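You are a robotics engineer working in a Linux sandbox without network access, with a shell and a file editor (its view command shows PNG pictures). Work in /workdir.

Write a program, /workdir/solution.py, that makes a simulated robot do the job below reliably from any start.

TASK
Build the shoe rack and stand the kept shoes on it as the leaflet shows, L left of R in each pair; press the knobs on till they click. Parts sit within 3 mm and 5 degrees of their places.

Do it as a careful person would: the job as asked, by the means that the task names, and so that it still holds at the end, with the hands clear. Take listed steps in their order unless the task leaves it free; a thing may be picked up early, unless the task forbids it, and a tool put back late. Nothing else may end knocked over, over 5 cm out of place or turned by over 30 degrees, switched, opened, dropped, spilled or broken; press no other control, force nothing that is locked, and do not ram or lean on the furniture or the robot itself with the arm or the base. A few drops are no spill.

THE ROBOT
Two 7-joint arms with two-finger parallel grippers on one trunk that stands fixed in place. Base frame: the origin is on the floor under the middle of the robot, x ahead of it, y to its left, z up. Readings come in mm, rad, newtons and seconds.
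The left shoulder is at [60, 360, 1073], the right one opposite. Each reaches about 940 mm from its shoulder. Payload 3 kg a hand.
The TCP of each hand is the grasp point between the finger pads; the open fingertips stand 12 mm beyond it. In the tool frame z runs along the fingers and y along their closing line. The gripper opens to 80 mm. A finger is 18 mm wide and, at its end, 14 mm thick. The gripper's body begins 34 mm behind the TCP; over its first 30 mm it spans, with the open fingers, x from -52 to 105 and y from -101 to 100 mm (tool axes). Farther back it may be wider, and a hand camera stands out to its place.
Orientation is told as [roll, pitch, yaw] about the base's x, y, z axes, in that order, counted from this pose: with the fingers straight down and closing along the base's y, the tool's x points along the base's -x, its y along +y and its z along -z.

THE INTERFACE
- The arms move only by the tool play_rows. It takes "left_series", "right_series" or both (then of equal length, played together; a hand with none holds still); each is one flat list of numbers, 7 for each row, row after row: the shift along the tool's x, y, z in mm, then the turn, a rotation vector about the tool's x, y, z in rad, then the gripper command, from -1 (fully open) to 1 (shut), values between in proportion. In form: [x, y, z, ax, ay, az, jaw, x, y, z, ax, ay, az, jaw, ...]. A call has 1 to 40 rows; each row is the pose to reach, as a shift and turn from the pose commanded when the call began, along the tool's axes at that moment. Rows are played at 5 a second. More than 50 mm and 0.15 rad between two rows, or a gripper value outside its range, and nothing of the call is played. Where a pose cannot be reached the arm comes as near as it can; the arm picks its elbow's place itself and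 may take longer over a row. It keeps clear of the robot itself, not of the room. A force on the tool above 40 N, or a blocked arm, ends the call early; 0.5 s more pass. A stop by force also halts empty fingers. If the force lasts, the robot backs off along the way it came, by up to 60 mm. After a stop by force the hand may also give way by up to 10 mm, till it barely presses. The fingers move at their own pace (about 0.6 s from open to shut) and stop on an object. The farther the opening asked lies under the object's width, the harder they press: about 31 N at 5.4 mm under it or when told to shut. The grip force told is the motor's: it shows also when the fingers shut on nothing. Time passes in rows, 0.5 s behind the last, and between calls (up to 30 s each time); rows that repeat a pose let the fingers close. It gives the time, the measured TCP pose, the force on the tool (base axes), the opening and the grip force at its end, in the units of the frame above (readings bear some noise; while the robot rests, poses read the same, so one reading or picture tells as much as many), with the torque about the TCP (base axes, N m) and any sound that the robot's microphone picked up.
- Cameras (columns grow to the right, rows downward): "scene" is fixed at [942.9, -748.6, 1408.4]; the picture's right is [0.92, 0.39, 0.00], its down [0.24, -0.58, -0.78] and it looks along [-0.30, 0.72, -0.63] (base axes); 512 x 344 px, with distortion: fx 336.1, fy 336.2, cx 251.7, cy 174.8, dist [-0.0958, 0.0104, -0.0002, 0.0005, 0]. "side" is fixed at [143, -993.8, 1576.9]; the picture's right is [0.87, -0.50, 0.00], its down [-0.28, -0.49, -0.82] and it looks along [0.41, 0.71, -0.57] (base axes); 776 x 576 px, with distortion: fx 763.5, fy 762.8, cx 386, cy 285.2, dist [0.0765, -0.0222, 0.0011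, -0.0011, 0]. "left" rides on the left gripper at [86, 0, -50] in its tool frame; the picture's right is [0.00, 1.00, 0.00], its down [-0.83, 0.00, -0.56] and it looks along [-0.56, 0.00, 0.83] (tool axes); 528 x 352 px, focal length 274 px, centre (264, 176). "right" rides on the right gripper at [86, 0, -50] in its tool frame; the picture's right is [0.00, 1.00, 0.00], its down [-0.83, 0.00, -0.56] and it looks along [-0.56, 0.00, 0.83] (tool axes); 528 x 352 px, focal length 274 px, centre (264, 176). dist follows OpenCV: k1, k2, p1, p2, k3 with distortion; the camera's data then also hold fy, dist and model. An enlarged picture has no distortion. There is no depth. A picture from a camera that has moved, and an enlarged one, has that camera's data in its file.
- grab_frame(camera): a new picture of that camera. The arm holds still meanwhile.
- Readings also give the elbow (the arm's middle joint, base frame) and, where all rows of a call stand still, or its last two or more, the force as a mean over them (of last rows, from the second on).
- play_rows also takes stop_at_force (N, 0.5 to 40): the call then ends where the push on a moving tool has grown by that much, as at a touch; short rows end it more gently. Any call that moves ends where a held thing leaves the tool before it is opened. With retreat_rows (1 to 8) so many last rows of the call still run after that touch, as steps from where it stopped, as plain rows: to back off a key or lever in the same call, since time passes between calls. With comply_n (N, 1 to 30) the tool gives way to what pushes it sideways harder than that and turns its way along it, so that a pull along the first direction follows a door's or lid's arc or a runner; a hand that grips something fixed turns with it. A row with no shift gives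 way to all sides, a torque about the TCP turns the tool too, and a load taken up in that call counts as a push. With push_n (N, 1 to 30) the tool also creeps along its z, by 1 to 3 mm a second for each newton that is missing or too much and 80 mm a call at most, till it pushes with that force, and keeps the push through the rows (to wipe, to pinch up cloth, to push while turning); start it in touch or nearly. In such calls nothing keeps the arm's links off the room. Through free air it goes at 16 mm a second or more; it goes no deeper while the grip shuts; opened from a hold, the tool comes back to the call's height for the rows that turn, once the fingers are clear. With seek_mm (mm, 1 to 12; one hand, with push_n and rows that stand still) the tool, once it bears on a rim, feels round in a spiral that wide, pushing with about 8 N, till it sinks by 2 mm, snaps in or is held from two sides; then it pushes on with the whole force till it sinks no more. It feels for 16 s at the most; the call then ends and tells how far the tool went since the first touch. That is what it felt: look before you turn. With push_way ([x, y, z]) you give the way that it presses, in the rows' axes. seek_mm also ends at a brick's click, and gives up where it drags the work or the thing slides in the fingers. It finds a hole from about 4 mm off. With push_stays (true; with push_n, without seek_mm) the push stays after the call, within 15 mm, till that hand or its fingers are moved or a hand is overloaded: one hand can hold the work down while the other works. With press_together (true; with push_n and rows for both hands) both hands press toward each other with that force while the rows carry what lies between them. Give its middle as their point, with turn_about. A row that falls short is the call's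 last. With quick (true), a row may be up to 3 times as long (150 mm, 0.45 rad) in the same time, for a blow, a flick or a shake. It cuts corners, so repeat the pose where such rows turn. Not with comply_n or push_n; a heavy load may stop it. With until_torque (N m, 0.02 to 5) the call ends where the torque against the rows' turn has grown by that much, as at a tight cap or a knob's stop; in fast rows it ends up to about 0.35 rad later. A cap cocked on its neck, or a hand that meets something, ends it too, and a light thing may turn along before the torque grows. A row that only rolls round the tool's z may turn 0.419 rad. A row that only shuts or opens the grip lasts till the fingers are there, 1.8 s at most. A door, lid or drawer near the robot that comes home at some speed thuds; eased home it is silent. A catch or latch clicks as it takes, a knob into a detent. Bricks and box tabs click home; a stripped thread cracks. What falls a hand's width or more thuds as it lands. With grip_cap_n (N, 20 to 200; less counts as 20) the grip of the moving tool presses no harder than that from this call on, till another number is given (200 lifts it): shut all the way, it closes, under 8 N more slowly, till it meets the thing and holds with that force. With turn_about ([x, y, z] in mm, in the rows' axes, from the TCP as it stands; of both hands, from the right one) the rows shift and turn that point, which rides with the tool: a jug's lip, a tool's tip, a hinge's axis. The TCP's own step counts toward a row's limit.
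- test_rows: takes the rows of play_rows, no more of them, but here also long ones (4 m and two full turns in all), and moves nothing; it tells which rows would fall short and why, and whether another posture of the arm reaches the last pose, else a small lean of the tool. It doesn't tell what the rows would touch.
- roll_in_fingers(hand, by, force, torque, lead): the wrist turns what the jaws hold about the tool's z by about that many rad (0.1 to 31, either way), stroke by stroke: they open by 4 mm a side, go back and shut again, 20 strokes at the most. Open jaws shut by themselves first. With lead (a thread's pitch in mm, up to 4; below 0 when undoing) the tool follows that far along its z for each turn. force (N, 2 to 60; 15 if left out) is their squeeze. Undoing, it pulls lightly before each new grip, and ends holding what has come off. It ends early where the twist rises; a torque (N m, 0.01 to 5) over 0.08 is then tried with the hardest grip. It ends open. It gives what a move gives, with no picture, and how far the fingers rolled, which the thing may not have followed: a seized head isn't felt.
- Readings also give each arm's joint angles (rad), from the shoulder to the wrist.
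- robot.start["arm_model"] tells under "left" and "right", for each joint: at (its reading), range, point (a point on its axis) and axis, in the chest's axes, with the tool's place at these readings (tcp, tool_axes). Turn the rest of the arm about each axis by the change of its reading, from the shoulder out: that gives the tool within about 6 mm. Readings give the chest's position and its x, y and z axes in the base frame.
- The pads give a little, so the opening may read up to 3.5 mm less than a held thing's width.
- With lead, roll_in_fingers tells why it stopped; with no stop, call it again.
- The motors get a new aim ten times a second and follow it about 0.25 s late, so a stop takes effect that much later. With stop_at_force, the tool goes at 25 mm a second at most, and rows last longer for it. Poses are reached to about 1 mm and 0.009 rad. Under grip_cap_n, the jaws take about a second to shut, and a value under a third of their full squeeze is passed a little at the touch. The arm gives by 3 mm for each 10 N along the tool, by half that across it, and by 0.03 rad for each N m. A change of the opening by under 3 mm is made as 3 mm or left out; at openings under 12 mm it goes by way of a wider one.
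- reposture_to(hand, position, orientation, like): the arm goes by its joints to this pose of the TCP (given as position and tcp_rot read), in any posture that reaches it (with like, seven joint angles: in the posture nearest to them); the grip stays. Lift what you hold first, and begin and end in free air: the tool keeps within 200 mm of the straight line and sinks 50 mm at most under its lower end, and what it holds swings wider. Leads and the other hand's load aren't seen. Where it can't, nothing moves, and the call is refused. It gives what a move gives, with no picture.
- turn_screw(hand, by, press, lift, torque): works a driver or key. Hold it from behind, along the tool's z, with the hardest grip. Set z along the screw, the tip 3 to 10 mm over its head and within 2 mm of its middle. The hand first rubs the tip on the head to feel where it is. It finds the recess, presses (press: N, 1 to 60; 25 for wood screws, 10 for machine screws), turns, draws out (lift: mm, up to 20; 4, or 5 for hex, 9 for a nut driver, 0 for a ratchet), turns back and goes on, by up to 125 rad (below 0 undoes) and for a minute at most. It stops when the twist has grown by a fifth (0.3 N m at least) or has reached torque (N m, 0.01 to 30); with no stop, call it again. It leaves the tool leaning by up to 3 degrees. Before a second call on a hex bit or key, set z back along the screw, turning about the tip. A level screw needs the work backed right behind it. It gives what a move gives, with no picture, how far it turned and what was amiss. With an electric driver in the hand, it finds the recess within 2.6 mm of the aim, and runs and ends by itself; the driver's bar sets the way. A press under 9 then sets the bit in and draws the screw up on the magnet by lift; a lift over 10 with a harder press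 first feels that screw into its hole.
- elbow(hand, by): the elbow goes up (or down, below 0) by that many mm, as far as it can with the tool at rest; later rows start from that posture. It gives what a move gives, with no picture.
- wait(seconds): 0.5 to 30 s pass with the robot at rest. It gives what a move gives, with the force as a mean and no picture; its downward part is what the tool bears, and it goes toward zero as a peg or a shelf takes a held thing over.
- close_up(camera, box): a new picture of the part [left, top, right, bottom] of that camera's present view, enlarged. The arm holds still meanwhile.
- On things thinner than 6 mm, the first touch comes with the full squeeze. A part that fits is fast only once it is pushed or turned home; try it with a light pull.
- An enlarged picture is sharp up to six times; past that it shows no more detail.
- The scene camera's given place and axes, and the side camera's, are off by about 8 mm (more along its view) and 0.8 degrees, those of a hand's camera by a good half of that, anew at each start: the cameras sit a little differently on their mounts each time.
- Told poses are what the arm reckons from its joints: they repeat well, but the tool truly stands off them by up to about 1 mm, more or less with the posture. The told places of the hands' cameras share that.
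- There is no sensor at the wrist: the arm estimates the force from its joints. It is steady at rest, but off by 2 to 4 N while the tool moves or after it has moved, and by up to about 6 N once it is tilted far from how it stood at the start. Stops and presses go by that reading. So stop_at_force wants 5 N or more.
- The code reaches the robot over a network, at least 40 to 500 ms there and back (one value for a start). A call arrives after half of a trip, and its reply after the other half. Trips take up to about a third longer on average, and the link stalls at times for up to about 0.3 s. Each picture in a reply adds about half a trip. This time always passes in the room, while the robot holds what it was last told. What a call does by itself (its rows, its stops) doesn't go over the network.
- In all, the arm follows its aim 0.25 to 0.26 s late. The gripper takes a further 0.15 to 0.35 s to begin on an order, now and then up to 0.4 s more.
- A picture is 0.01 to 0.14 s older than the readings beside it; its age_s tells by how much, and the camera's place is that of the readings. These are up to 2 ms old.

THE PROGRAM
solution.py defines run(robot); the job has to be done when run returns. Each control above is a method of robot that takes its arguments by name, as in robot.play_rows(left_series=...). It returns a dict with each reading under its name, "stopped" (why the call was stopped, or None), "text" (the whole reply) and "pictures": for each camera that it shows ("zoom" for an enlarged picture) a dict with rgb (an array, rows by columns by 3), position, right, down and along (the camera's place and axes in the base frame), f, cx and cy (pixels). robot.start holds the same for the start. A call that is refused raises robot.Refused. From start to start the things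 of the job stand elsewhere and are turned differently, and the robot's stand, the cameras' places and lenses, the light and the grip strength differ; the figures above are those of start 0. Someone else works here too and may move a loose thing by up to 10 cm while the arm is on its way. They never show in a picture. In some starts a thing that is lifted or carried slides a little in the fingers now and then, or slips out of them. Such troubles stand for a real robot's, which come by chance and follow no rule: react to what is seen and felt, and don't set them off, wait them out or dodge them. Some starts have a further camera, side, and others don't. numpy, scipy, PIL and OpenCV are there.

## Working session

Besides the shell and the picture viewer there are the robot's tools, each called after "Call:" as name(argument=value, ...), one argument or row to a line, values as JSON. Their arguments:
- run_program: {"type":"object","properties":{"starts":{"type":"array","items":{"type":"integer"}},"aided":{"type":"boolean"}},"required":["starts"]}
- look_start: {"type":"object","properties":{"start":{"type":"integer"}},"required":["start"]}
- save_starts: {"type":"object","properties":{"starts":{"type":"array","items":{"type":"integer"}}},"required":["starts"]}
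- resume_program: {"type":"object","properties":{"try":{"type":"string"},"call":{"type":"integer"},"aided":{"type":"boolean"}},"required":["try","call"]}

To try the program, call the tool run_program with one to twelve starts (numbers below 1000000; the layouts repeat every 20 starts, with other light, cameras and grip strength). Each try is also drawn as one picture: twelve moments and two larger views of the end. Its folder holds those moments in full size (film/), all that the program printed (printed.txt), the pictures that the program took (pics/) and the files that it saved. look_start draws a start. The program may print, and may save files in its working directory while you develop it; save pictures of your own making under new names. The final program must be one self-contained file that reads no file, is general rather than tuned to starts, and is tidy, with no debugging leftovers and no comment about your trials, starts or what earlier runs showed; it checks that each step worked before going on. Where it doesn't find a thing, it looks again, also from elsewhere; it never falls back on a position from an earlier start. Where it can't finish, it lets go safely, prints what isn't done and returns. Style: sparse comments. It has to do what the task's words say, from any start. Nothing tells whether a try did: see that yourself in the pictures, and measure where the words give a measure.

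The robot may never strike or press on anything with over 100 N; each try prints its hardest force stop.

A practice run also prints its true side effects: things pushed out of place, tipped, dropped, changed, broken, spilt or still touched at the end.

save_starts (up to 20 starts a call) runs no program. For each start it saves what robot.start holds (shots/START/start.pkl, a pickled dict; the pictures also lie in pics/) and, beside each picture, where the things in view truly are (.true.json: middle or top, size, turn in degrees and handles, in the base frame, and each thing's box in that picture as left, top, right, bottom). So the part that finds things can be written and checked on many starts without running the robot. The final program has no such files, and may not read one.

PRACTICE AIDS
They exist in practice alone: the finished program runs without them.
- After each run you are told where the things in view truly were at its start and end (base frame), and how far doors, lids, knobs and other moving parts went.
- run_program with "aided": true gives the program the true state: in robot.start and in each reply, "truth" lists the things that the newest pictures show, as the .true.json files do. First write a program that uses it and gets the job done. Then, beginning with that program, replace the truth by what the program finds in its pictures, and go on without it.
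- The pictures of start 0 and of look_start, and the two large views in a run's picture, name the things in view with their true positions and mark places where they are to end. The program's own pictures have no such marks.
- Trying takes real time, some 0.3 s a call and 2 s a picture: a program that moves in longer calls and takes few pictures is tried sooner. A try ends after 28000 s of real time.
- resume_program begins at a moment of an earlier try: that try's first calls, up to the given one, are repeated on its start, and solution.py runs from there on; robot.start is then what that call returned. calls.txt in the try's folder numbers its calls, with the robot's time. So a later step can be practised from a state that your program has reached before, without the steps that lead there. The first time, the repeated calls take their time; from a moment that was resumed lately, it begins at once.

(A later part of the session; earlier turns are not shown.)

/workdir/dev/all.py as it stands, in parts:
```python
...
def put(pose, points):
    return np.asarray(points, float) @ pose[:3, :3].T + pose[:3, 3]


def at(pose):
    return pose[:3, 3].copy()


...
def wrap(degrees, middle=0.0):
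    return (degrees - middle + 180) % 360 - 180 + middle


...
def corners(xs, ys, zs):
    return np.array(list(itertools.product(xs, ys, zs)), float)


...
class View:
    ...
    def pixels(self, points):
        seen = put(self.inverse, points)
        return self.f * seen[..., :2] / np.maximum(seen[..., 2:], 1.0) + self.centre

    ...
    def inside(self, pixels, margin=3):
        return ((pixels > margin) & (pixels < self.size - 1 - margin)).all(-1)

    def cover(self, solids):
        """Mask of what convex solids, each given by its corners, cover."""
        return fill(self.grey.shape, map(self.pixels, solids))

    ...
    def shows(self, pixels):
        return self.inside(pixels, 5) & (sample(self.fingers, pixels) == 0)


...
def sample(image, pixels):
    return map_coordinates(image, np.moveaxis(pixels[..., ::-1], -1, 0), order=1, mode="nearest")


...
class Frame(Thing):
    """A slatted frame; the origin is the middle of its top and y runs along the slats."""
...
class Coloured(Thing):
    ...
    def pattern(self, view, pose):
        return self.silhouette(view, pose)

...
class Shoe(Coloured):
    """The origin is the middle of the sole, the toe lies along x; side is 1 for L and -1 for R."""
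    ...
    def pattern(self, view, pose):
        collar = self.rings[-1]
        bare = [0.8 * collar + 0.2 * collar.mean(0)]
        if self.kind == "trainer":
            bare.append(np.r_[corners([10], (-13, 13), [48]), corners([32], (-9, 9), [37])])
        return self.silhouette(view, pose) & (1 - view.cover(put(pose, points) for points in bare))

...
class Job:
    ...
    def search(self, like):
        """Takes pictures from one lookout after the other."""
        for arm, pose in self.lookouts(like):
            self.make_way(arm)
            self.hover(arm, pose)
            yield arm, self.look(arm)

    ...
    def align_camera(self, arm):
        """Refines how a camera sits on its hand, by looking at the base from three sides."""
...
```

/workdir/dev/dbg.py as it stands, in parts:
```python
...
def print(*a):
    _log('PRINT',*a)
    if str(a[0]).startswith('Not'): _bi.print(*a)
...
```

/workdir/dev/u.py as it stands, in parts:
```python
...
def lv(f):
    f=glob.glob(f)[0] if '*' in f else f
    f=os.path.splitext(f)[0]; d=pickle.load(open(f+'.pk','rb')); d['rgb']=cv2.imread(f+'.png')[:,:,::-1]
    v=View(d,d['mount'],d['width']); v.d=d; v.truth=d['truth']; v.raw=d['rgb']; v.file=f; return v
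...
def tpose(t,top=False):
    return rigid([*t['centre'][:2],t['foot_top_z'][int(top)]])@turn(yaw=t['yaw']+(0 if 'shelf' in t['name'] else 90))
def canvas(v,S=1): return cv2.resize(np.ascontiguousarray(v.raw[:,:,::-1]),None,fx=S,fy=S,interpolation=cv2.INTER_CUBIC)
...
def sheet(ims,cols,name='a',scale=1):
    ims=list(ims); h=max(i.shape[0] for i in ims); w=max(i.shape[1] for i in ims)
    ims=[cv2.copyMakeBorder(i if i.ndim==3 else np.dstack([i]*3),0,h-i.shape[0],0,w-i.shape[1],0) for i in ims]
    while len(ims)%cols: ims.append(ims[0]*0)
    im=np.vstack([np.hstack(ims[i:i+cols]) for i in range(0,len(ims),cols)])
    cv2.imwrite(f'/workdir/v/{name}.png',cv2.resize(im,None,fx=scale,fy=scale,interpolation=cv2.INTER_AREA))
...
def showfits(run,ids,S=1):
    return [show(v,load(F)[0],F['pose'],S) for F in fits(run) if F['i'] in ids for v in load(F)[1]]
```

```bash
cd /workdir && dev/lg 023_start72 50 70; cat dev/dbg.py
```

```text
 51 fit75 track-tumbled trainer L [26, 27] s0.00 [-0. 0. 0.] [-0. 0. -0.] err [-29.6 247.5] z 159.7 yaw 86.0 tilt 40.0/0
 51 fit76 track-tumbled trainer R [26, 27] s0.00 [-0. 0. 0.] [-0. 0. -0.] err [-29.6 247.5] z 159.7 yaw 86.0 tilt 40.0/0
 51 fit77 track-tumbled trainer L [26, 27] s0.50 [-0.6 5.8 5.3] [2.8 -5.8 6.] err [-10.8 254.4] z 163.8 yaw -86.0 tilt 37.3/0
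 51 fit78 track-tumbled trainer R [26, 27] s0.28 [8.8 11.4 -2.8] [7.3 6.9 2.6] err [-13.3 238.9] z 153.9 yaw -93.9 tilt 33.5/0
 51 fit79 track-tumbled trainer L [26, 27] s0.17 [24.3 -0.7 3.5] [4.9 -17.1 -6.2] err [-3.8 284.8] z 115.3 yaw -78.9 tilt 39.3/0
 51 fit80 track-tumbled trainer R [26, 27] s0.18 [28.6 1.5 1.1] [4.6 -23.4 -15.3] err [-3. 283.5] z 112.0 yaw -85.8 tilt 44.2/0
 51 fit81 track-tumbled trainer L [26, 27] s0.61 [12. 2.9 3.9] [12.9 -7.6 -6.9] err [-10.2 246.5] z 165.3 yaw -90.1 tilt 26.3/0
 51 fit82 track-tumbled trainer R [26, 27] s0.59 [9.8 3.7 5.2] [15.9 -7.3 -8.4] err [-10.4 248.7] z 165.8 yaw -91.6 tilt 23.6/0
 56 fit83 rack [28] s1.00 [1.3 1.1 -1.] [0. 0.2 0.1] err [-0.6 0.2] z -1.3 yaw 0.3 tilt 0.2/0
 58 fit84 attempt-sight boot L [29] s0.86 [0.9 0.8 -0.3] [-0. 0.1 0.4] err [0.5 -0.1] z -0.5 yaw 0.5 tilt 0.1/0
 58 fit85 attempt-sight boot R [29] s0.65 [0.9 0.6 -0.3] [0. 0. -2.5] err [0.5 -0.4] z -0.4 yaw -2.4 tilt 0.0/0
 58 fit86 attempt-sight boot L [29] s0.85 [0. -0.2 -0.2] [-0. 0. 0.] err [0.6 -0.3] z -0.7 yaw 0.5 tilt 0.1/0
 60 fit87 attempt-sight boot L [29, 30] s0.83 [0.2 -0. -0.] [-0. 0.1 0.1] err [0.7 -0.1] z -0.5 yaw 0.5 tilt 0.1/0
 60 fit88 attempt-sight boot R [29, 30] s0.67 [0.2 -0.6 -0.3] [0. 0.1 -2.9] err [0.8 -0.7] z -0.8 yaw -2.4 tilt 0.1/0
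 60 fit89 attempt-sight boot L [30] s0.75 [0.3 0.2 0.] [0. 0.1 0.4] err [1.1 0.2] z -0.5 yaw 0.9 tilt 0.2/0
 63 take-feel left [662.7, -297.0, 845.6] [7. -54. -83.] F [-2.5, -2.1, 3.9] w 64.0 0.0 TOUCH t138 el [331 178 1058]
 63 PRINT Trouble: the fingers met something over the boot L
 68 fit90 find-forget_moved boot R [31] s0.95 [0.7 1.1 0.] [-0.1 0.1 -0.1] err [0.1 0.7] z -0.3 yaw 0.2 tilt 0.1/0


# DEBUG
import pickle as _pk, sys as _sys, builtins as _bi
np.set_printoptions(precision=1,suppress=True,linewidth=170)
_N=[0]; _TR=[None]; _SPY=[None]; _JOB=[None]; _LOG=open('log.txt','w'); _J=open('joints.txt','w')
def _log(*a): _bi.print(f'{_SPY[0].n:4d}',*a,file=_LOG,flush=True)
def print(*a):
    _log('PRINT',*a)
    if str(a[0]).startswith('Not'): _bi.print(*a)
def _who(d=2):
    f=_sys._getframe(d); o=[]
    while f and len(o)<2:
        n=f.f_code.co_name
        if not n.startswith(('<','_')) and n not in('look','measure','advance','fetch','persist','run','play','call'): o.append(n)
        f=f.f_back
    return '-'.join(o[::-1])
def _sc(d): return [(str(t) if not isinstance(t,Hand) else 'hand',p) for t,p in d.items()]
_vi=View.__init__
def _vinit(self,picture,mount,width):
    _vi(self,picture,mount,width); _N[0]+=1; self.n=_N[0]; tag=_who()
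    d={k:v for k,v in picture.items() if k!='rgb'}; d.update(mount=mount,width=width,truth=_TR[0]); self.truth=_TR[0]
    _pk.dump(d,open(f'v{_N[0]:03d}_{tag}.pk','wb')); cv2.imwrite(f'v{_N[0]:03d}_{tag}.png',np.asarray(picture['rgb'])[:,:,::-1])
View.__init__=_vinit
_fit=fit; _FITS=[]
def _cmp(thing,pose,views):
    c=put(pose,thing.bounds.mean(0)*[0,0,1]); T=[t for v in views[-1:] for t in v.truth or [] if t['name'].endswith(thing.kind)]
    if not T: return ''
    t=min(T,key=lambda t:norm(c-t['centre'])); per={'post':90,'knob':1e-3,'base':180,'shelf':180}.get(thing.kind,360)
    a=(heading(pose)-t['yaw']-(0 if thing.kind=='shelf' else 90)+per/2)%per-per/2
    dz=pose[2,3]-t['foot_top_z'][0] if isinstance(thing,Shoe) else c[2]-t['centre'][2]-(6 if thing.kind=='base' else 0)
    return f"err {(c-t['centre'])[:2]} z {dz:.1f} yaw {a:.1f} tilt {lean(pose):.1f}/{t['tilt']}"
def fit(prior,parts,views,spread,*a,**k):
    p,s=_fit(prior,parts,views,spread,*a,**k); t=next(iter(parts)); d=inv(prior)@p
    _FITS.append(dict(who=_who(),prior=prior,parts=_sc(parts),views=[(v.n,_sc(v.scene)) for v in views],spread=spread,a=a,k=k,pose=p,share=s))
    _log(f'fit{len(_FITS)-1}',_who(),t,[v.n for v in views],f's{s:.2f}',at(d),np.degrees(rotvec(d)),_cmp(t,p@parts[t],views))
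    return p,s
class _Spy:
    def __init__(s,r): s._r=r; s.start=r.start; s.Refused=r.Refused; s.n=0; _TR[0]=r.start.get('truth'); _SPY[0]=s
    def __getattr__(s,k):
        def call(**kw):
            r=getattr(s._r,k)(**kw); s.n+=1
            if r.get('pictures'): _TR[0]=r.get('truth')
            if k=='play_rows':
                n='left' if 'left_series' in kw else 'right'; w=_who()
                if r['stopped'] or r.get('heard') or len(kw)>1 or (w.endswith('jaws') and kw[n+'_series'][-1]>.9):
                    _log(w,n,r[n+'_position'],np.degrees(r[n+'_tcp_rot']).round(),'F',r[n+'_wrist_force'],'w',r[n+'_gripper_width'],r[n+'_finger_force'],(r['stopped'] or '')[:90],r.get('heard') or '',f"t{r['time_s']:.0f}",'el',np.int32(r[n+'_elbow']))
            if k in('play_rows','elbow'):
                n=kw.get('hand') or n; _bi.print(s.n,k[:5],n,np.int32(r[n+'_position']),np.int32(np.degrees(r[n+'_tcp_rot'])),np.int32(r[n+'_elbow']),np.int32(np.degrees(r[n+'_joint angles'])),'|'.join(l for l in r['text'].split('\n') if not l.startswith(('left_','right_','time_s','chest')))[:400],file=_J,flush=True)
            return r
        return call
_run=run
def run(robot):
    try: _run(_Spy(robot))
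    finally: _pk.dump(_FITS,open('fits.pkk','wb'))
```

```bash
cd /workdir && dev/lg 023_start72 0 400 "take-feel|PRINT" | head -30; grep -E "^(5[5-9]|6[0-4]) " runs/023_start72/joints.txt | cut -c1-200; ls runs/023_start72 | head -80; ls runs/023_start72/film
```

```text
 63 take-feel left [662.7, -297.0, 845.6] [7. -54. -83.] F [-2.5, -2.1, 3.9] w 64.0 0.0 TOUCH t138 el [331 178 1058]
 63 PRINT Trouble: the fingers met something over the boot L
 82 take-feel left [662.6, -296.6, 846.5] [7. -54. -83.] F [-1.8, -1.4, 3.2] w 64.0 0.0 TOUCH t190 el [308 148 1084]
 82 PRINT Trouble: the fingers met something over the boot L
 99 take-feel left [663.3, -296.7, 845.7] [7. -54. -83.] F [-2.1, 0.0, 4.6] w 64.0 0.0 TOUCH t240 el [307 146 1083]
 99 PRINT Trouble: the fingers met something over the boot L
 117 take-feel left [663.6, -296.3, 845.9] [7. -54. -83.] F [-1.7, -0.9, 1.2] w 64.0 0.1 TOUCH t289 el [304 145 1084]
 117 PRINT Trouble: the fingers met something over the boot L
 134 take-feel left [663.0, -295.8, 845.7] [7. -54. -83.] F [-3.2, 0.9, 4.1] w 64.0 0.1 TOUCH t337 el [304 143 1087]
 134 PRINT Trouble: the fingers met something over the boot L
 151 take-feel left [662.8, -296.5, 846.3] [6. -55. -83.] F [-4.1, 0.0, 1.9] w 64.0 0.0 TOUCH t383 el [302 141 1087]
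 151 PRINT Trouble: the fingers met something over the boot L
 168 take-feel left [663.5, -296.6, 845.6] [6. -54. -83.] F [-0.9, -0.2, 2.6] w 64.0 0.0 TOUCH t430 el [300 139 1085]
 168 PRINT Trouble: the fingers met something over the boot L
 185 take-feel left [662.8, -296.2, 845.0] [7. -54. -83.] F [-3.7, -1.8, 4.6] w 64.0 0.1 TOUCH t477 el [300 137 1087]
 185 PRINT Trouble: the fingers met something over the boot L
 189 PRINT Not done: boot L, boot R, post, post, post, post, shelf, knob, knob, knob, knob, strap shoe L, strap shoe R, trainer L, trainer R
55 play_ left [ 629  102 1002] [0 0 5] [ 221  302 1351] [ 15  17  10 106  -3  56  31] left joints allow a turn about the tool's z of: [4.712, -1.571]
57 play_ left [ 616 -195  954] [  0   0 -80] [ 297  164 1183] [ 33  56  22  51 -19  75 -28] left joints allow a turn about the tool's z of: [3.316, -2.793]
59 play_ left [ 589 -219  884] [  0   0 -80] [ 295  151 1164] [ 35  60  21  55 -19  67 -25] left joints allow a turn about the tool's z of: [3.316, -2.618]
61 play_ left [ 589 -219  884] [  0   0 -80] [ 294  151 1160] [ 36  60  21  53 -19  68 -25] left joints allow a turn about the tool's z of: [3.316, -2.618]
62 play_ left [ 663 -296  846] [  6 -54 -83] [ 331  179 1058] [ 23  82  47  53 -10  11 -55] left joints allow a turn about the tool's z of: [2.967, -3.665]
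63 play_ left [ 662 -297  845] [  6 -53 -82] [ 331  178 1058] [ 23  82  46  53 -10  11 -54] left joints allow a turn about the tool's z of: [2.967, -3.665]|stopped in row 3 (left hand): the force on t
64 play_ left [ 662 -296  894] [  6 -54 -83] [ 338  189 1094] [ 20  76  47  59  -9  11 -52] left joints allow a turn about the tool's z of: [3.142, -3.665]
calls.txt
film
film.png
fits.pkk
joints.txt
log.txt
pics
printed.txt
solution.py
v001_prepare-calibrate.pk
v001_prepare-calibrate.png
v002_prepare-calibrate.pk
v002_prepare-calibrate.png
v003_prepare-calibrate.pk
v003_prepare-calibrate.png
v004_prepare-calibrate.pk
v004_prepare-calibrate.png
v005_prepare-calibrate.pk
v005_prepare-calibrate.png
v006_prepare-calibrate.pk
v006_prepare-calibrate.png
v007_prepare-calibrate.pk
v007_prepare-calibrate.png
v008_prepare-calibrate.pk
v008_prepare-calibrate.png
v009_attempt-prepare.pk
v009_attempt-prepare.png
v010_prepare-spot_rack.pk
v010_prepare-spot_rack.png
v011_find-search.pk
v011_find-search.png
v012_prepare-align_camera.pk
v012_prepare-align_camera.png
v013_prepare-align_camera.pk
v013_prepare-align_camera.png
v014_prepare-align_camera.pk
v014_prepare-align_camera.png
v015_prepare-align_camera.pk
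v015_prepare-align_camera.png
v016_prepare-align_camera.pk
v016_prepare-align_camera.png
v017_prepare-align_camera.pk
v017_prepare-align_camera.png
v018_find-search.pk
v018_find-search.png
v019_find-notice.pk
v019_find-notice.png
v020_find-notice.pk
v020_find-notice.png
v021_find-notice.pk
v021_find-notice.png
v022_find-notice.pk
v022_find-notice.png
v023_find-notice.pk
v023_find-notice.png
v024_find-track.pk
v024_find-track.png
v025_find-track.pk
v025_find-track.png
v026_find-track.pk
v026_find-track.png
v027_find-track.pk
v027_find-track.png
v028_attempt-watch_rack.pk
v028_attempt-watch_rack.png
v029_attempt-sight.pk
v029_attempt-sight.png
v030_attempt-sight.pk
v030_attempt-sight.png
v031_find-search.pk
v031_find-search.png
v032_find-track.pk
v032_find-track.png
v033_find-track.pk
v033_find-track.png
v034_attempt-sight.pk
v034_attempt-sight.png
v035_attempt-sight.pk
v035_attempt-sight.png
v036_find-search.pk
00_0s.png
01_24s.png
02_41s.png
03_65s.png
04_98s.png
05_129s.png
06_160s.png
07_214s.png
08_274s.png
09_340s.png
10_407s.png
11_490s.png
```

View /workdir/runs/023_start72/film.png

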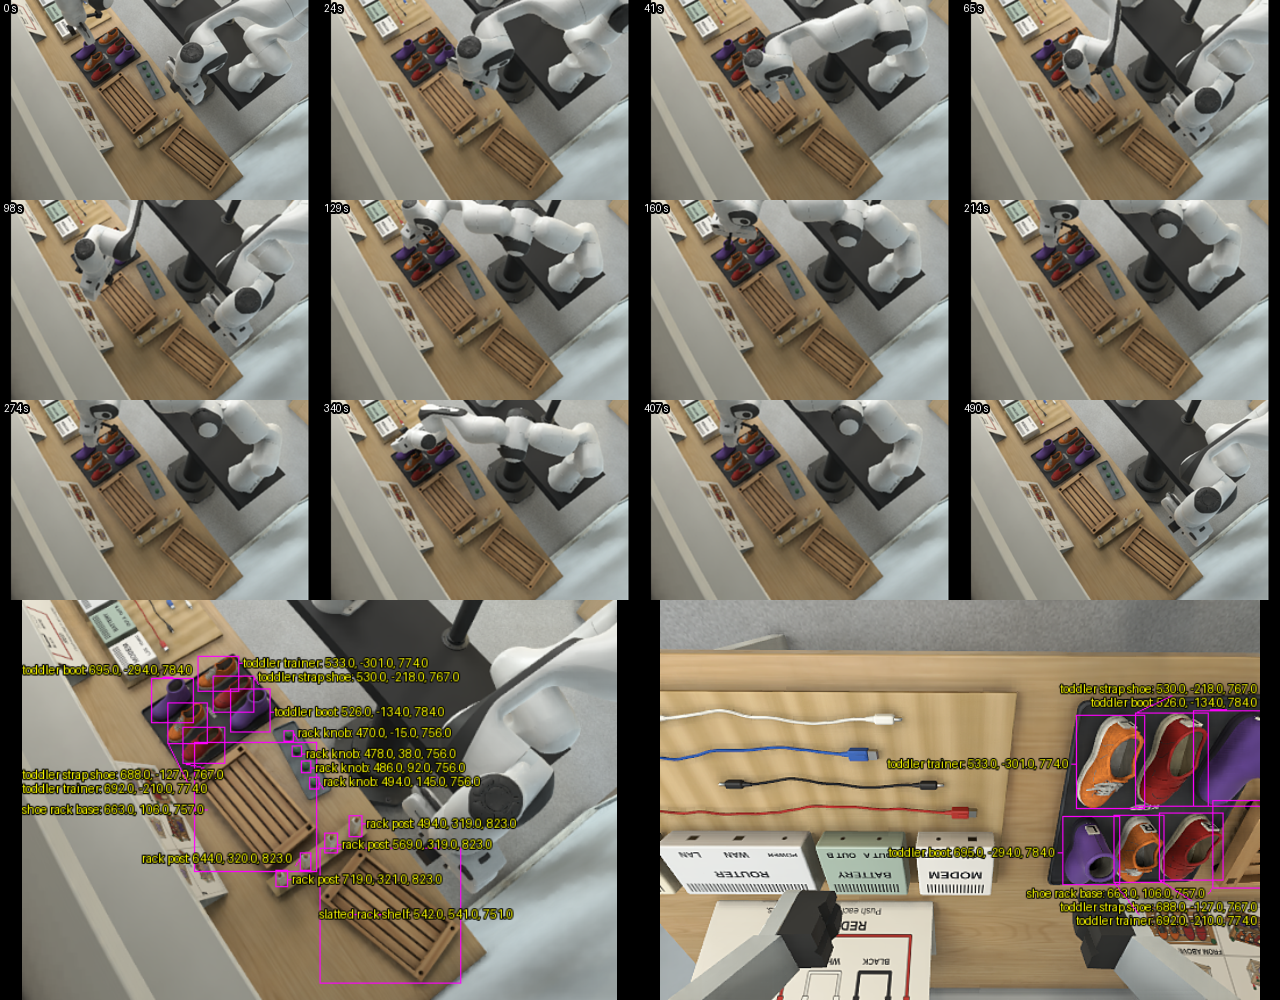

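```bash
cd /workdir && grep -E "notice" runs/023_start72/log.txt | awk '$1<52' | grep -E "boot|trainer|strap" | sed -e 's/  */ /g' | cut -c1-160 | head -60; cat dev/t11.py; cat dev/u.py
```

```text
 38 fit23 notice-identify boot L [19] s0.58 [ 1. 1.3 -0. ] [ 0. -0. 1.4] err [-0.3 -0.1] z -0.0 yaw 2.4 tilt 0.0/0
 38 fit24 notice-identify boot R [19] s0.85 [ 0.6 1. -0.2] [ 0. 0.1 -0.7] err [-0.7 -0.4] z -0.2 yaw 0.3 tilt 0.1/0
 38 fit25 notice-identify boot L [19] s0.35 [-18.1 -3.7 -0. ] [0. 0. 9.2] err [45.4 2.3] z -0.0 yaw -169.8 tilt 0.0/0
 38 fit26 notice-identify boot R [19] s0.35 [-8.4 -2.1 -0. ] [0. 0. 5.7] err [35.6 0.6] z -0.0 yaw -173.3 tilt 0.0/0
 38 fit27 notice-identify boot L [19] s0.58 [ 0.4 0.4 -0. ] [ 0. -0. 2.1] err [-0.3 -0.1] z -0.2 yaw 2.4 tilt 0.0/0
 38 fit28 notice-identify boot R [19] s0.86 [ 0.1 0. -0.2] [0. 0.1 0. ] err [-0.6 -0.4] z -0.3 yaw 0.3 tilt 0.1/0
 39 fit29 notice-identify boot L [20] s0.86 [ 0.6 2.2 -0.1] [-0. 0.1 6.1] err [-0.4 -0.9] z -0.1 yaw 0.1 tilt 0.1/0
 39 fit30 notice-identify boot R [20] s0.68 [ 0.6 1. -0.2] [-0.1 0.1 2.6] err [-0.4 -2. ] z -0.2 yaw -3.4 tilt 0.1/0
 39 fit31 notice-identify boot L [20] s0.22 [ 3.4 3.9 -0. ] [-0. -0. 14.2] err [-1.5 -2.3] z -0.0 yaw -171.8 tilt 0.0/0
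 39 fit32 notice-identify boot R [20] s0.22 [ 4.1 3.3 -0. ] [-0. -0. 12.8] err [-2.3 -1.8] z -0.0 yaw -173.2 tilt 0.0/0
 39 fit33 notice-identify boot L [20] s0.85 [ 0.1 -0.1 -0.1] [-0. 0.1 0. ] err [-0.3 -1. ] z -0.2 yaw 0.1 tilt 0.1/0
 39 fit34 notice-identify boot R [20] s0.68 [ 0. -1.2 -0.2] [-0. 0.1 -3.5] err [-0.2 -2.1] z -0.3 yaw -3.4 tilt 0.1/0
 40 fit35 notice-identify strap shoe L [21] s0.77 [-2.4 0.2 -0. ] [-0. 0. 5.4] err [-1.2 -0.8] z -0.0 yaw 0.4 tilt 0.0/0
 40 fit36 notice-identify strap shoe R [21] s0.54 [0.5 0.7 0. ] [ 0. -0. 3.5] err [ 1.7 -0.3] z 0.0 yaw -1.5 tilt 0.0/0
 40 fit37 notice-identify strap shoe L [21] s0.38 [ 3.4 0.1 -0.1] [0. 0. 2.] err [45.9 2.2] z -0.1 yaw 177.0 tilt 0.0/0
 40 fit38 notice-identify strap shoe R [21] s0.41 [ 3.8 1. -0.1] [-0. 0. -3.9] err [45.5 1.3] z -0.1 yaw 171.1 tilt 0.0/0
 40 fit39 notice-identify strap shoe L [21] s0.76 [-0. -0. -0.] [-0. 0. 0.] err [-1.2 -0.8] z -0.1 yaw 0.5 tilt 0.0/0
 40 fit40 notice-identify strap shoe R [21] s0.61 [4. 0.4 0. ] [-0. -0. -1.8] err [2.7 0. ] z -0.0 yaw -1.4 tilt 0.0/0
 41 fit41 notice-identify strap shoe L [22] s0.61 [ 0.1 1.5 -0. ] [0. 0. 3.4] err [-0.4 0.6] z -0.0 yaw 3.4 tilt 0.0/0
 41 fit42 notice-identify strap shoe R [22] s0.82 [-0.4 1.1 -0.2] [0. 0.1 0.7] err [-0.8 0.1] z -0.2 yaw 0.7 tilt 0.1/0
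 41 fit43 notice-identify strap shoe L [22] s0.34 [ 3.8 -0.2 0. ] [-0. -0. 3.5] err [35. 0.3] z 0.0 yaw -176.5 tilt 0.0/0
 41 fit44 notice-identify strap shoe R [22] s0.31 [0.8 1.5 0. ] [-0. -0. -2.8] err [38. -1.3] z 0.0 yaw 177.2 tilt 0.0/0
 41 fit45 notice-identify strap shoe L [22] s0.60 [ 0.5 0.5 -0. ] [0. 0. 2.7] err [-0.3 0.6] z -0.2 yaw 3.4 tilt 0.0/0
 41 fit46 notice-identify strap shoe R [22] s0.82 [ 0.3 -0. -0.2] [ 0. 0.1 -0. ] err [-0.6 0.1] z -0.4 yaw 0.7 tilt 0.1/0
 42 fit47 notice-identify trainer L [23] s0.79 [ 0.6 -1.3 0. ] [-0. -0. -1.9] err [-0.5 -0.6] z 0.0 yaw 0.1 tilt 0.0/0
 42 fit48 notice-identify trainer R [23] s0.56 [ 0.4 -1.8 -0. ] [-0. 0. -4.4] err [-0.7 -1.2] z -0.0 yaw -2.4 tilt 0.0/0
 42 fit49 notice-identify trainer L [23] s0.56 [-0.9 -3.1 -0. ] [-0. 0. 9.5] err [1.1 0.9] z -0.0 yaw -168.5 tilt 0.0/0
 42 fit50 notice-identify trainer R [23] s0.47 [ 0.5 -2.3 -0. ] [-0. 0. 4.2] err [-0.3 0.1] z -0.0 yaw -173.8 tilt 0.0/0
 42 fit51 notice-identify trainer L [23] s0.79 [-0. -0. 0.] [-0. -0. -0.1] err [-0.5 -0.6] z 0.0 yaw 0.0 tilt 0.0/0
 42 fit52 notice-identify trainer R [23] s0.55 [-0.2 -0.5 -0.1] [-0. 0. -2.4] err [-0.7 -1.1] z -0.0 yaw -2.3 tilt 0.0/0
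from fake import *
for s in (0,2,19):
    R=Fake(s); J=Job(R); J.base.pose=[o for o in R.W if o.kind=='base'][0].pose; J.loose=[o for o in R.W if o.kind!='base']; o=[]
    for st in leaflet():
        g=J.base.pose@st.place; t=min([x for x in J.loose if str(x)==str(st.like)],key=lambda t:t.pose[0,3] if isinstance(t,Post) else abs(t.pose[1,3]-g[1,3]))
        p=J.plan(t,t.pose,g)
        if p is None:
            o.append(f'\n   NONE {t} {at(inv(J.base.pose)@t.pose).round()} '+' '.join(f"{a.name[0]}{min(a.stretch(t.pose@h) for h,w,d in t.holds() if w==W):.0f}/{min(a.stretch(shift(z=40)@g@h) for h,w,d in t.holds() if w==W):.0f}" for W in [x.width for x in t.grips] for a in J.arms))
        else:
            J.watcher=p.arm; o.append(f"{t.kind[0]}{p.arm.name[0].upper()}{lean(p.hold@DOWN):.0f}{'h'*(p.width==10.5)}{'S'*int(lean(p.slant)/6)}")
        J.loose.remove(t); t.pose=g; J.built[t]=st.place
    print(s,*o)
import pickle,glob,json,sys,os
_src=''.join(open(f).read() for f in sorted(glob.glob('/workdir/src/[0-9]*.py')))
exec(compile(_src,'/workdir/dev/all.py','exec')); open('/workdir/dev/all.py','w').write(_src)
np.set_printoptions(precision=2,suppress=True,linewidth=170)
def lv(f):
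    f=glob.glob(f)[0] if '*' in f else f
    f=os.path.splitext(f)[0]; d=pickle.load(open(f+'.pk','rb')); d['rgb']=cv2.imread(f+'.png')[:,:,::-1]
    v=View(d,d['mount'],d['width']); v.d=d; v.truth=d['truth']; v.raw=d['rgb']; v.file=f; return v
def sv(s,cam):
    d=pickle.load(open(f'/workdir/shots/{s}/start.pkl','rb')); p=d['pictures'][cam]
    v=View(p,MOUNT,79.9); v=View(p,rough_mount(v),79.9); v.raw=p['rgb']; v.truth=json.load(open(f'/workdir/shots/{s}/pics/000_{cam}.true.json'))['things']; return v
def tpose(t,top=False):
    return rigid([*t['centre'][:2],t['foot_top_z'][int(top)]])@turn(yaw=t['yaw']+(0 if 'shelf' in t['name'] else 90))
def canvas(v,S=1): return cv2.resize(np.ascontiguousarray(v.raw[:,:,::-1]),None,fx=S,fy=S,interpolation=cv2.INTER_CUBIC)
def dots(im,pts,col=(0,255,0),S=1,r=14):
    for u in pts:
        if abs(u).max()<5000: cv2.circle(im,tuple(int(round(((a+.5)*S-.5)*16)) for a in u),r,col,-1,cv2.LINE_AA,4)
    return im
def sheet(ims,cols,name='a',scale=1):
    ims=list(ims); h=max(i.shape[0] for i in ims); w=max(i.shape[1] for i in ims)
    ims=[cv2.copyMakeBorder(i if i.ndim==3 else np.dstack([i]*3),0,h-i.shape[0],0,w-i.shape[1],0) for i in ims]
    while len(ims)%cols: ims.append(ims[0]*0)
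    im=np.vstack([np.hstack(ims[i:i+cols]) for i in range(0,len(ims),cols)])
    cv2.imwrite(f'/workdir/v/{name}.png',cv2.resize(im,None,fx=scale,fy=scale,interpolation=cv2.INTER_AREA))
def mk(name):
    if name=='hand': return Hand(80)
    if name[-2:] in(' L',' R'): return Shoe(name[:-2],1 if name[-1]=='L' else -1)
    return dict(base=Base,shelf=Shelf,post=Post,knob=Knob)[name]()
def fits(run):
    for i,F in enumerate(pickle.load(open(f'/workdir/runs/{run}/fits.pkk','rb'))):
        F['i']=i; F['run']=run; F['name']=F['parts'][0][0]; yield F
def load(F):
    parts={mk(n):p for n,p in F['parts']}; views=[]
    for n,sc in F['views']:
        v=lv(f"/workdir/runs/{F['run']}/v{n:03d}*.png"); v.scene={}
        for nm,p in sc:
            if not any(str(t)==nm and apart(p,F['prior']@o)[0]<25 for t,o in parts.items()): v.scene[mk(nm)]=p
        views.append(v)
    return parts,views
def show(v,parts,pose,S=1):
    im=canvas(v,S)
    for t,o in parts.items():
        P=pose@o; e=t.edges(v,P); e=e[v.shows(v.pixels(put(P,e[:,:3])))]
        for other,pl in {**v.scene,**{p:pose@parts[p] for p in parts}}.items():
            if len(e) and (other is not t or isinstance(t,Frame)): e=e[~other.hides(pl,at(v.camera),put(P,e[:,:3]))]
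        if not len(e): continue
        sc=v.scale(put(P,e[:,:3].mean(0))); m=find_edges(v,t.image(v),P,e,max(1.2*sc,2.5),t.contrast)
        dots(im,v.pixels(put(P,e[:,:3])),(255,0,255),S); dots(im,v.pixels(put(P,m[0]))[abs(edge_misfit(v,P,m))<1.5*np.clip(sc,1,4)],(0,255,0),S,16)
    return im
def showfits(run,ids,S=1):
    return [show(v,load(F)[0],F['pose'],S) for F in fits(run) if F['i'] in ids for v in load(F)[1]]
```

```bash
cd /workdir && cat dev/m.py && python dev/m.py 2>/dev/null; cd dev && cat > t17.py <<'E'
from u import *
r='023_start72'
ims=[canvas(lv(f'/workdir/runs/{r}/v{n:03d}*.png')) for n in (18,24,25,31)]
ims+=showfits(r,[81])
sheet(ims,2)
E
python t17.py
```

```text
import sys,cv2,numpy as np
# usage: m.py out cols [r] [sSCALE] files...
out,cols=sys.argv[1],int(sys.argv[2]); fs=sys.argv[3:]; rot=False; sc=1
while True:
    if fs[0]=='r': rot=True; fs=fs[1:]
    elif fs[0][0]=='s' and fs[0][1].isdigit(): sc=float(fs[0][1:]); fs=fs[1:]
    else: break
ims=[]
for f in fs:
    im=cv2.imread(f)
    if rot: im=im[::-1,::-1].copy()
    if sc!=1: im=cv2.resize(im,None,fx=sc,fy=sc,interpolation=cv2.INTER_AREA if sc<1 else cv2.INTER_CUBIC)
    cv2.putText(im,f.split('/')[-1][:-4],(3,14),0,0.45,(0,255,255),1); ims.append(im)
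h=max(i.shape[0] for i in ims); w=max(i.shape[1] for i in ims)
ims=[cv2.copyMakeBorder(i,0,h-i.shape[0],0,w-i.shape[1],0) for i in ims]
while len(ims)%cols: ims.append(ims[0]*0)
cv2.imwrite('/workdir/v/'+out+'.png',np.vstack([np.hstack(ims[i:i+cols]) for i in range(0,len(ims),cols)]))
```

View /workdir/v/a.png

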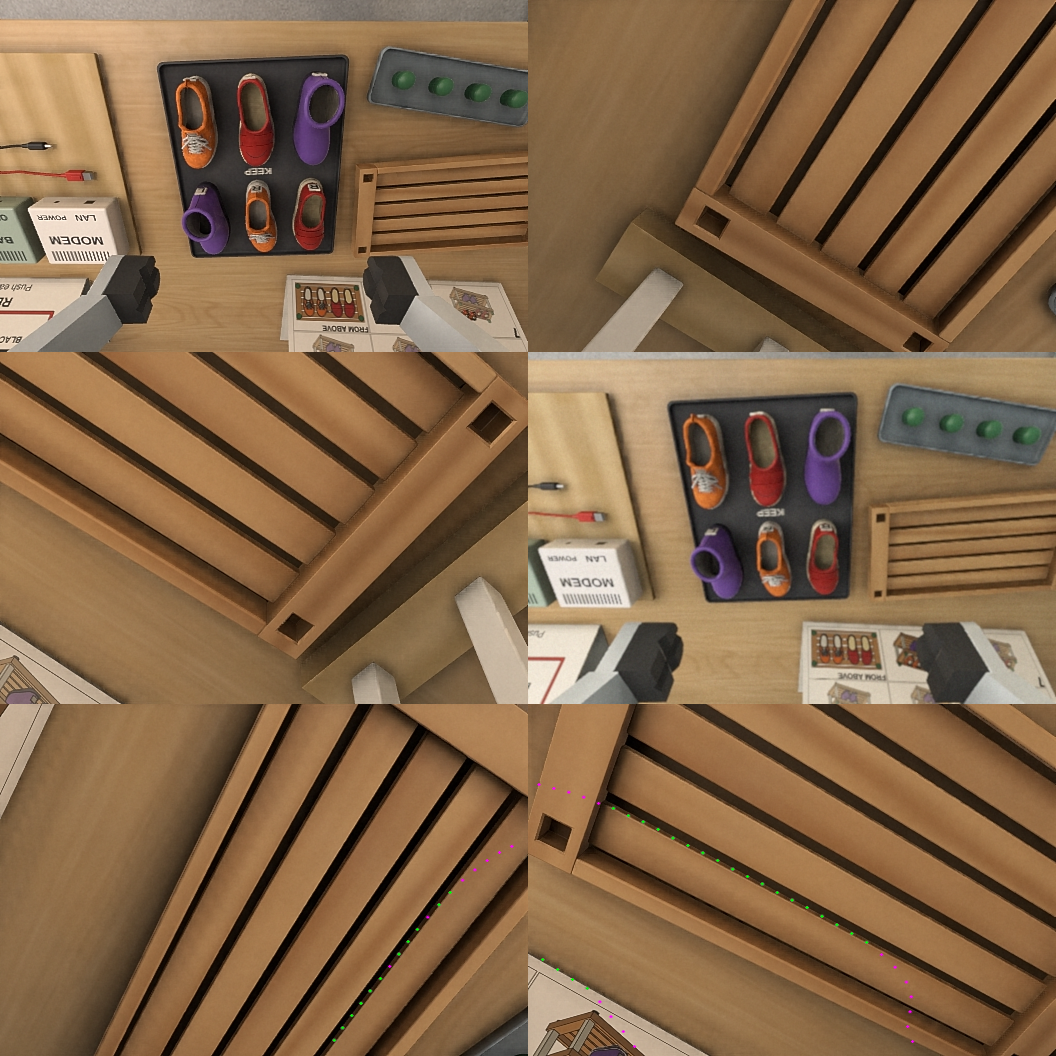

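```bash
cd /workdir/dev && ls ../shots | wc -l && ls -d ../runs/*/ | wc -l && cat > col2.py <<'E'
from u import *
import re
rows=[]
seen=set()
def samp(v,pts):
    px=v.pixels(pts); px=px[v.shows(px)]
    return np.c_[tuple(sample(v.rgb[...,k],px) for k in range(3))] if len(px) else np.zeros((0,3))
def finger(v):
    half=v.width/2
    p=corners((-7,-2,4),half+np.array([20.,22,24]),(-22,-27))
    p=corners([11.5],half+np.array([20.,23]),(-20,-23,-26))
    p=np.r_[p,p*[1,-1,1]]
    px=v.pixels(put(v.tool,p)); px=px[v.inside(px)]
    return px
for d in sorted(glob.glob('/workdir/runs/0*'))[::-1]:
    s=int(d.split('start')[1])
    if s in seen: continue
    fs=sorted(glob.glob(d+'/v*find-search.png'))
    for f in fs[:4]:
        try: v=lv(f)
        except Exception as e: continue
        if not v.truth: continue
        T=[t for t in v.truth if 'trainer' in t['name']]; B=[t for t in v.truth if 'base' in t['name']]
        if len(T)<2 or not B or at(v.tool)[1]>-80: continue
        seen.add(s); o={'s':s,'f':f}
        for kind in('trainer','strap shoe','boot'):
            px=[]
            for t in v.truth:
                if t['name'].endswith(kind):
                    m=cv2.erode(Shoe(kind).pattern(v,tpose(t)),np.ones((3,3),np.uint8)); px.append(v.rgb[m>0])
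            o[kind]=np.vstack(px)
        P=tpose(B[0],True)
        o['wood']=samp(v,put(P,corners((-58,-29,0,29,58),np.arange(-125,126,5.),[-13])))
        o['rail']=samp(v,put(P,np.r_[corners((-79,79),np.arange(-125,126,5.),[0]),corners(np.arange(-55,56,5.),(-146,146),[0])]))
        rows.append(o); break
pickle.dump(rows,open('/tmp/col.pk','wb'))
def hs(x):
    h=cv2.cvtColor(np.float32(x)[None]/255,cv2.COLOR_RGB2HSV)[0]; h[:,0]=wrap(h[:,0]); return h
out=[]
for o in rows:
    t,w,r=hs(o['trainer']),hs(o['wood']),hs(o['strap shoe'])
    out.append([o['s'],np.median(w[:,0]),*np.percentile(w[:,1],[50,90])*100,np.median(w[:,2])*100,np.median(t[:,0]),*np.percentile(t[:,1],[25,50,75])*100,np.median(r[:,0]),np.median(r[:,1])*100])
out=np.array(out); print(len(out)); print('s woodH S50 S90 V | trH S25 S50 S75 | redH S'); print(out[out[:,2].argsort()].round().astype(int))
E
python col2.py
```

```text
20
86
34
s woodH S50 S90 V | trH S25 S50 S75 | redH S
[[49 39 34 38 79 26 45 61 68  0 61]
 [55 33 39 42 46 23 52 67 72 -1 66]
 [ 1 32 40 44 46 23 51 66 71  0 66]
 [66 34 41 43 55 24 49 65 70  1 66]
 [40 34 42 44 55 24 52 67 71  1 64]
 [61 35 42 45 50 24 51 66 71  1 66]
 [13 32 42 46 53 23 56 69 74  1 67]
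 [52 32 43 45 50 23 56 70 75  1 69]
 [63 33 43 46 59 23 52 67 72  1 67]
 [42 31 44 46 43 22 52 69 75  0 68]
 [44 31 44 47 84 23 50 66 72  1 65]
 [67 29 44 47 56 21 51 68 73  0 68]
 [51 34 44 48 68 24 53 67 73  2 67]
 [60 34 45 47 61 24 56 69 74  2 66]
 [58 31 45 48 52 22 54 68 73  2 69]
 [43 30 45 48 62 21 52 68 72  1 68]
 [56 30 46 48 58 22 55 69 74  2 69]
 [ 8 32 46 48 58 23 57 70 74  2 68]
 [ 5 31 46 49 87 23 52 64 71  2 67]
 [77 32 46 49 49 23 56 71 75  2 70]
 [70 31 47 50 60 23 55 69 74  2 68]
 [68 32 47 51 56 23 59 71 76  2 70]
 [62 31 47 50 59 23 58 71 75  2 69]
 [17 33 47 50 53 24 59 72 77  2 70]
 [65 34 48 50 63 24 60 72 76  3 70]
 [64 30 48 50 59 22 54 70 75  2 69]
 [59 30 48 50 50 21 55 69 75  2 71]
 [76 34 48 51 48 24 59 72 77  3 72]
 [18 32 48 51 49 23 62 73 77  3 71]
 [14 31 49 52 51 22 57 72 77  3 71]
 [ 6 32 50 52 60 24 61 73 77  3 71]
 [73 30 50 52 57 22 61 73 78  3 72]
 [47 32 50 53 54 23 57 72 76  3 72]
 [72 29 56 59 56 22 65 76 80  4 75]]
```

```bash
cd /workdir && dev/lg 023_start64 160 200 | cut -c1-150 | head -50; cat runs/023_start64/printed.txt | tail -5; grep -n "40 N\|above" runs/023_start64/joints.txt | cut -c1-260 | head
```

```text
 162 fit131 rack [57] s0.84 [0.4 -0.2 -1.7] [-0. -0. 0.5] err [0.7 -0.6] z -2.0 yaw 0.2 tilt 0.1/0
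 165 fit132 watch_posts-rack [57, 58, 59, 60] s0.87 [0. 0.4 0.4] [-0. -0.1 0.] err [0.7 -0.2] z -1.6 yaw 0.2 tilt 0.1/0
 167 fit133 attempt-sight shelf [61] s0.95 [-0.3 -2. -1.] [-0. -0.1 0.1] err [-0.1 -1.6] z -0.8 yaw 0.3 tilt 0.1/0
 167 fit134 attempt-sight shelf [61] s0.94 [-0.1 0. -0.2] [0. -0. -0.] err [-0.1 -1.5] z -1.0 yaw 0.3 tilt 0.2/0
 169 fit135 attempt-sight shelf [61, 62] s0.96 [-0.1 0. -0.2] [0. -0.1 -0.] err [-0.1 -1.5] z -1.0 yaw 0.3 tilt 0.1/0
 169 fit136 attempt-sight shelf [62] s1.00 [-0.1 -0. -0.1] [-0. -0. 0.1] err [-0.2 -1.3] z -1.1 yaw 0.4 tilt 0.1/0
 172 take-feel left [730.0, 402.2, 761.5] [0. 0. 15.] F [1.5, -1.1, 2.4] w 26.0 0.1 t374 el [349 322 1220]
 173 take-jaws left [730.5, 401.8, 760.9] [0. 0. 15.] F [0.8, -0.4, -1.3] w 15.8 0.0 stopped in row 1 (left hand): the force on the tool passed its li
 174 PRINT Trouble: the fingers missed the shelf
 181 fit141 rack [65] s0.84 [0.2 -1.1 -0.7] [-0. -0.1 -0.] err [1. -1.3] z -1.0 yaw 0.2 tilt 0.1/0
 184 fit142 watch_posts-rack [65, 66, 67, 68] s0.87 [0. 0.8 -0.5] [-0. 0. 0.] err [1. -0.5] z -1.4 yaw 0.2 tilt 0.1/0
 186 fit143 attempt-sight shelf [69] s0.95 [0.5 -1.6 -0.8] [0. -0.1 0.1] err [-0. -1.2] z -0.8 yaw 0.2 tilt 0.1/0
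 186 fit144 attempt-sight shelf [69] s0.96 [-0.1 0. -0.2] [0. -0. -0.] err [-0. -1.1] z -1.0 yaw 0.2 tilt 0.2/0
 188 fit145 attempt-sight shelf [69, 70] s0.96 [-0.1 0. -0.2] [0.1 -0.1 -0.] err [-0. -1.1] z -1.0 yaw 0.2 tilt 0.1/0
 188 fit146 attempt-sight shelf [70] s0.99 [-0.1 -0. -0.1] [-0. -0. 0.1] err [-0.1 -0.9] z -1.1 yaw 0.3 tilt 0.1/0
 191 take-feel left [731.2, 402.1, 762.0] [0. -0. 15.] F [-0.4, -0.6, 0.9] w 26.0 0.1 t409 el [349 331 1221]
 192 take-jaws left [731.3, 402.0, 762.1] [0. -0. 15.] F [-0.3, -0.5, 0.8] w 9.9 26.0 t411 el [349 331 1221]
 197 PRINT DROP shelf [0.6 99.7 203.6] 0.0 None
 197 PRINT Trouble: the held thing left the tool
 198 recover-jaws left [620.8, 167.7, 977.2] [0. -0. -90.] F [-0.2, 1.6, -0.7] w 0.0 20.0 t427 el [206 312 1361]
Not done: shelf, knob, knob, knob, knob, strap shoe L, strap shoe R, trainer L, trainer R
111:173 play_ left [730 401 760] [ 0  0 15] [ 350  322 1219] [ 12  49 -17  95  20  38   0] left joints allow a turn about the tool's z of: [4.363, -2.443]|stops so far: 1, the hardest at 40 N|stopped in row 1 (left hand): the force on the tool passed its limit
112:174 play_ left [730 402 760] [ 0  0 15] [ 349  323 1220] [ 12  49 -17  95  20  38   0] left joints allow a turn about the tool's z of: [4.363, -2.443]|stops so far: 1, the hardest at 40 N
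113:175 play_ left [731 402 810] [ 0  0 15] [ 333  322 1248] [ 13  43 -18  97  19  42   0] left joints allow a turn about the tool's z of: [4.363, -2.443]|stops so far: 1, the hardest at 40 N
114:176 play_ right [ 418 -499 1077] [0 0 0] [ -28 -365 1387] [ -8 -29 -11 146  -6  62 -15] right joints allow a turn about the tool's z of: [3.316, -4.189]|stops so far: 1, the hardest at 40 N
115:177 play_ left [ 659  479 1100] [ 0 11  0] [ 237  364 1347] [  9  19 -23  88   4  85 -14] left joints allow a turn about the tool's z of: [3.491, -2.443]|stops so far: 1, the hardest at 40 N
116:180 play_ right [ 700 -127 1100] [ 0  0 90] [ 250 -297 1330] [ 16  23   4  82  -1  74 -69] right joints allow a turn about the tool's z of: [3.316, -2.443]|stops so far: 1, the hardest at 40 N
117:185 play_ left [665 385 861] [ 0  0 14] [ 276  324 1314] [ 16  28 -19 114  14  39   2] left joints allow a turn about the tool's z of: [4.538, -2.443]|stops so far: 1, the hardest at 40 N
118:187 play_ left [731 401 790] [ 0  0 15] [ 339  329 1239] [ 10  45 -15  96  17  40   1] left joints allow a turn about the tool's z of: [4.363, -2.443]|stops so far: 1, the hardest at 40 N
119:189 play_ left [731 401 790] [ 0  0 15] [ 339  329 1239] [ 10  45 -15  96  17  40   1] left joints allow a turn about the tool's z of: [4.363, -2.443]|stops so far: 1, the hardest at 40 N
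120:190 play_ left [731 401 780] [ 0  0 15] [ 343  330 1233] [ 10  46 -15  96  17  39   1] left joints allow a turn about the tool's z of: [4.363, -2.443]|stops so far: 1, the hardest at 40 N
```

```bash
cd /workdir && grep -h "Grip((-79" runs/021_start49/solution.py runs/022*/solution.py | sort | uniq -c; for r in runs/02[13]_*; do grep -E "take-jaws left" $r/log.txt | awk -v r=${r#*start} '$6+0<770 && $6+0>755 && $15+0<17 {printf "%s:%s F%s w%s; ", r, $6, $13, $15}'; done; echo; for s in 60 63 64 67 76; do echo "== $s"; dev/lg 023_start$s 150 900 "PRINT" | cut -c1-80 | awk '{k=$0; $1=""; if($0!=p) print k; p=$0}'; done
```

```text
     11     grips, spins, entry = [Grip((-79, 0, 1), [-90], 10.0)], [0, 180], 32.5
40:762.0] F0.2, ww; 40:762.5] F-0.3, ww; 40:764.6] F1.0, ww; 42:762.5] F2.2, ww; 43:762.8] F-0.6, ww; 43:763.9] F0.8, ww; 44:761.1] F-1.0, ww; 44:762.2] F-0.5, ww; 47:761.6] F0.0, ww; 47:762.6] F1.3, ww; 47:763.6] F1.4, ww; 47:763.2] F-1.1, ww; 52:762.9] F0.4, ww; 52:763.6] F0.0, ww; 52:763.9] F0.4, ww; 52:763.4] F0.5, ww; 55:761.9] F2.0] w9.9; 55:763.3] F0.5, ww; 55:763.4] F0.6, ww; 55:763.1] F1.7, ww; 56:761.5] F-1.0] w9.9; 56:762.5] F-0.2, ww; 56:763.0] F-1.0, ww; 56:763.0] F-1.1, ww; 56:763.1] F-0.4, ww; 58:761.5] F1.5] w9.9; 58:763.2] F1.9, ww; 58:763.0] F1.2, ww; 58:762.8] F0.6, ww; 59:762.2] F-0.5] w9.9; 59:763.0] F-0.3, ww; 60:761.4] F1.0, ww; 60:761.7] F0.6, ww; 63:761.4] F-0.8] w10.0; 64:760.9] F-0.4, ww; 64:762.1] F-0.5, ww; 67:761.5] F-0.6, ww; 76:762.2] F0.2, ww; 76:762.2] F1.9] w9.8; 76:761.3] F-2.1, ww; 
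== 60
 219 PRINT DROP shelf [0.8 46.7 203.3] 0.0 None
 219 PRINT Trouble: the held thing left the tool
 304 PRINT Trouble: no grip took the shelf straight to its place
 323 PRINT DROP shelf [1.9 231.3 204.1] 0.0 None
 323 PRINT Trouble: the held thing left the tool
 341 PRINT Trouble: no grip took the shelf straight to its place
 403 PRINT Not done: shelf, knob, knob, knob, knob, strap shoe L, strap shoe R, 
== 63
 177 PRINT DROP shelf [0.1 20.7 203.1] 0.0 None
 177 PRINT Trouble: the held thing left the tool
 195 PRINT Trouble: no grip took the shelf straight to its place
 324 PRINT Trouble: no shelf is in sight
 340 PRINT Trouble: no grip took the shelf straight to its place
 357 PRINT Not done: shelf, knob, knob, knob, knob, strap shoe L, strap shoe R, 
== 64
 174 PRINT Trouble: the fingers missed the shelf
 197 PRINT DROP shelf [0.6 99.7 203.6] 0.0 None
 197 PRINT Trouble: the held thing left the tool
 283 PRINT Trouble: no shelf is in sight
 707 PRINT Not done: shelf, knob, knob, knob, knob, strap shoe L, strap shoe R, 
== 67
 175 PRINT DROP shelf [0.4 125.8 203.6] 0.0 None
 175 PRINT Trouble: the held thing left the tool
 204 PRINT Trouble: no grip took the shelf straight to its place
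 382 PRINT Not done: shelf, knob, knob, knob, knob, strap shoe L, strap shoe R, 
== 76
 182 PRINT DROP shelf [0.3 99.7 203.2] 0.0 None
 182 PRINT Trouble: the held thing left the tool
 212 PRINT Trouble: no grip took the shelf straight to its place
 231 PRINT DROP shelf [1.2 258.1 203.6] 0.0 None
 231 PRINT Trouble: the held thing left the tool
 267 PRINT Trouble: no grip took the shelf straight to its place
 286 PRINT DROP shelf [0.7 179.5 203.4] 0.0 None
 286 PRINT Trouble: the held thing left the tool
 372 PRINT Trouble: no shelf is in sight
 544 PRINT Not done: shelf, knob, knob, knob, knob, strap shoe L, strap shoe R, 
```

```bash
cd /workdir/dev && cat > col3.py <<'E'
from u import *
seen=set(); out=[]
for d in sorted(glob.glob('/workdir/runs/0*'))[::-1]:
    s=int(d.split('start')[1]); fs=sorted(glob.glob(d+'/v*align_camera.png'))
    if s in seen or len(fs)!=6: continue
    seen.add(s); o=[s]
    for f in fs:
        v=lv(f); B=[t for t in v.truth or [] if 'base' in t['name']]
        if not B: break
        c=np.median(v.rgb[v.cover([put(tpose(B[0],True),Frame.CORNERS)])>0],axis=0); o+=[100*c[1]/c[0],100*c[2]/c[0]]
    else: out.append(o+[c[0]])
out=np.array(out); print(out[out[:,-2].argsort()].round().astype(int)[[0,1,2,3,10,11,12,-4,-3,-2,-1]]); print(np.median(out,0), out.min(0))
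E
python col3.py
```

```text
[[ 72  77  52  74  48  74  48  71  45  71  46  70  44 136]
 [  6  74  49  73  46  73  46  76  49  75  49  75  48 135]
 [ 47  75  51  73  47  73  47  76  49  76  50  75  49 122]
 [ 73  71  46  69  43  69  43  74  50  74  50  74  49 138]
 [ 17  82  59  80  55  80  55  78  53  78  54  78  52 131]
 [ 62  76  53  74  50  75  50  76  53  76  53  76  53 143]
 [ 70  80  56  77  52  78  53  77  53  78  54  77  53 146]
 [ 66  84  63  82  60  82  60  81  59  82  59  81  58 142]
 [  1  81  60  80  57  79  57  81  60  81  61  81  60 129]
 [ 55  81  62  78  57  79  58  82  62  83  63  82  61 128]
 [ 49  86  65  84  61  84  60  86  63  86  64  86  63 196]]
[ 55.5   79.58  57.03  77.68  53.28  77.76  53.54  77.45  53.5   77.65  54.24  77.46  53.05 134.82] [  1.    70.5   46.25  69.24  42.91  69.17  43.5   70.9   45.    71.3   45.83  70.5   44.19 119.67]
```

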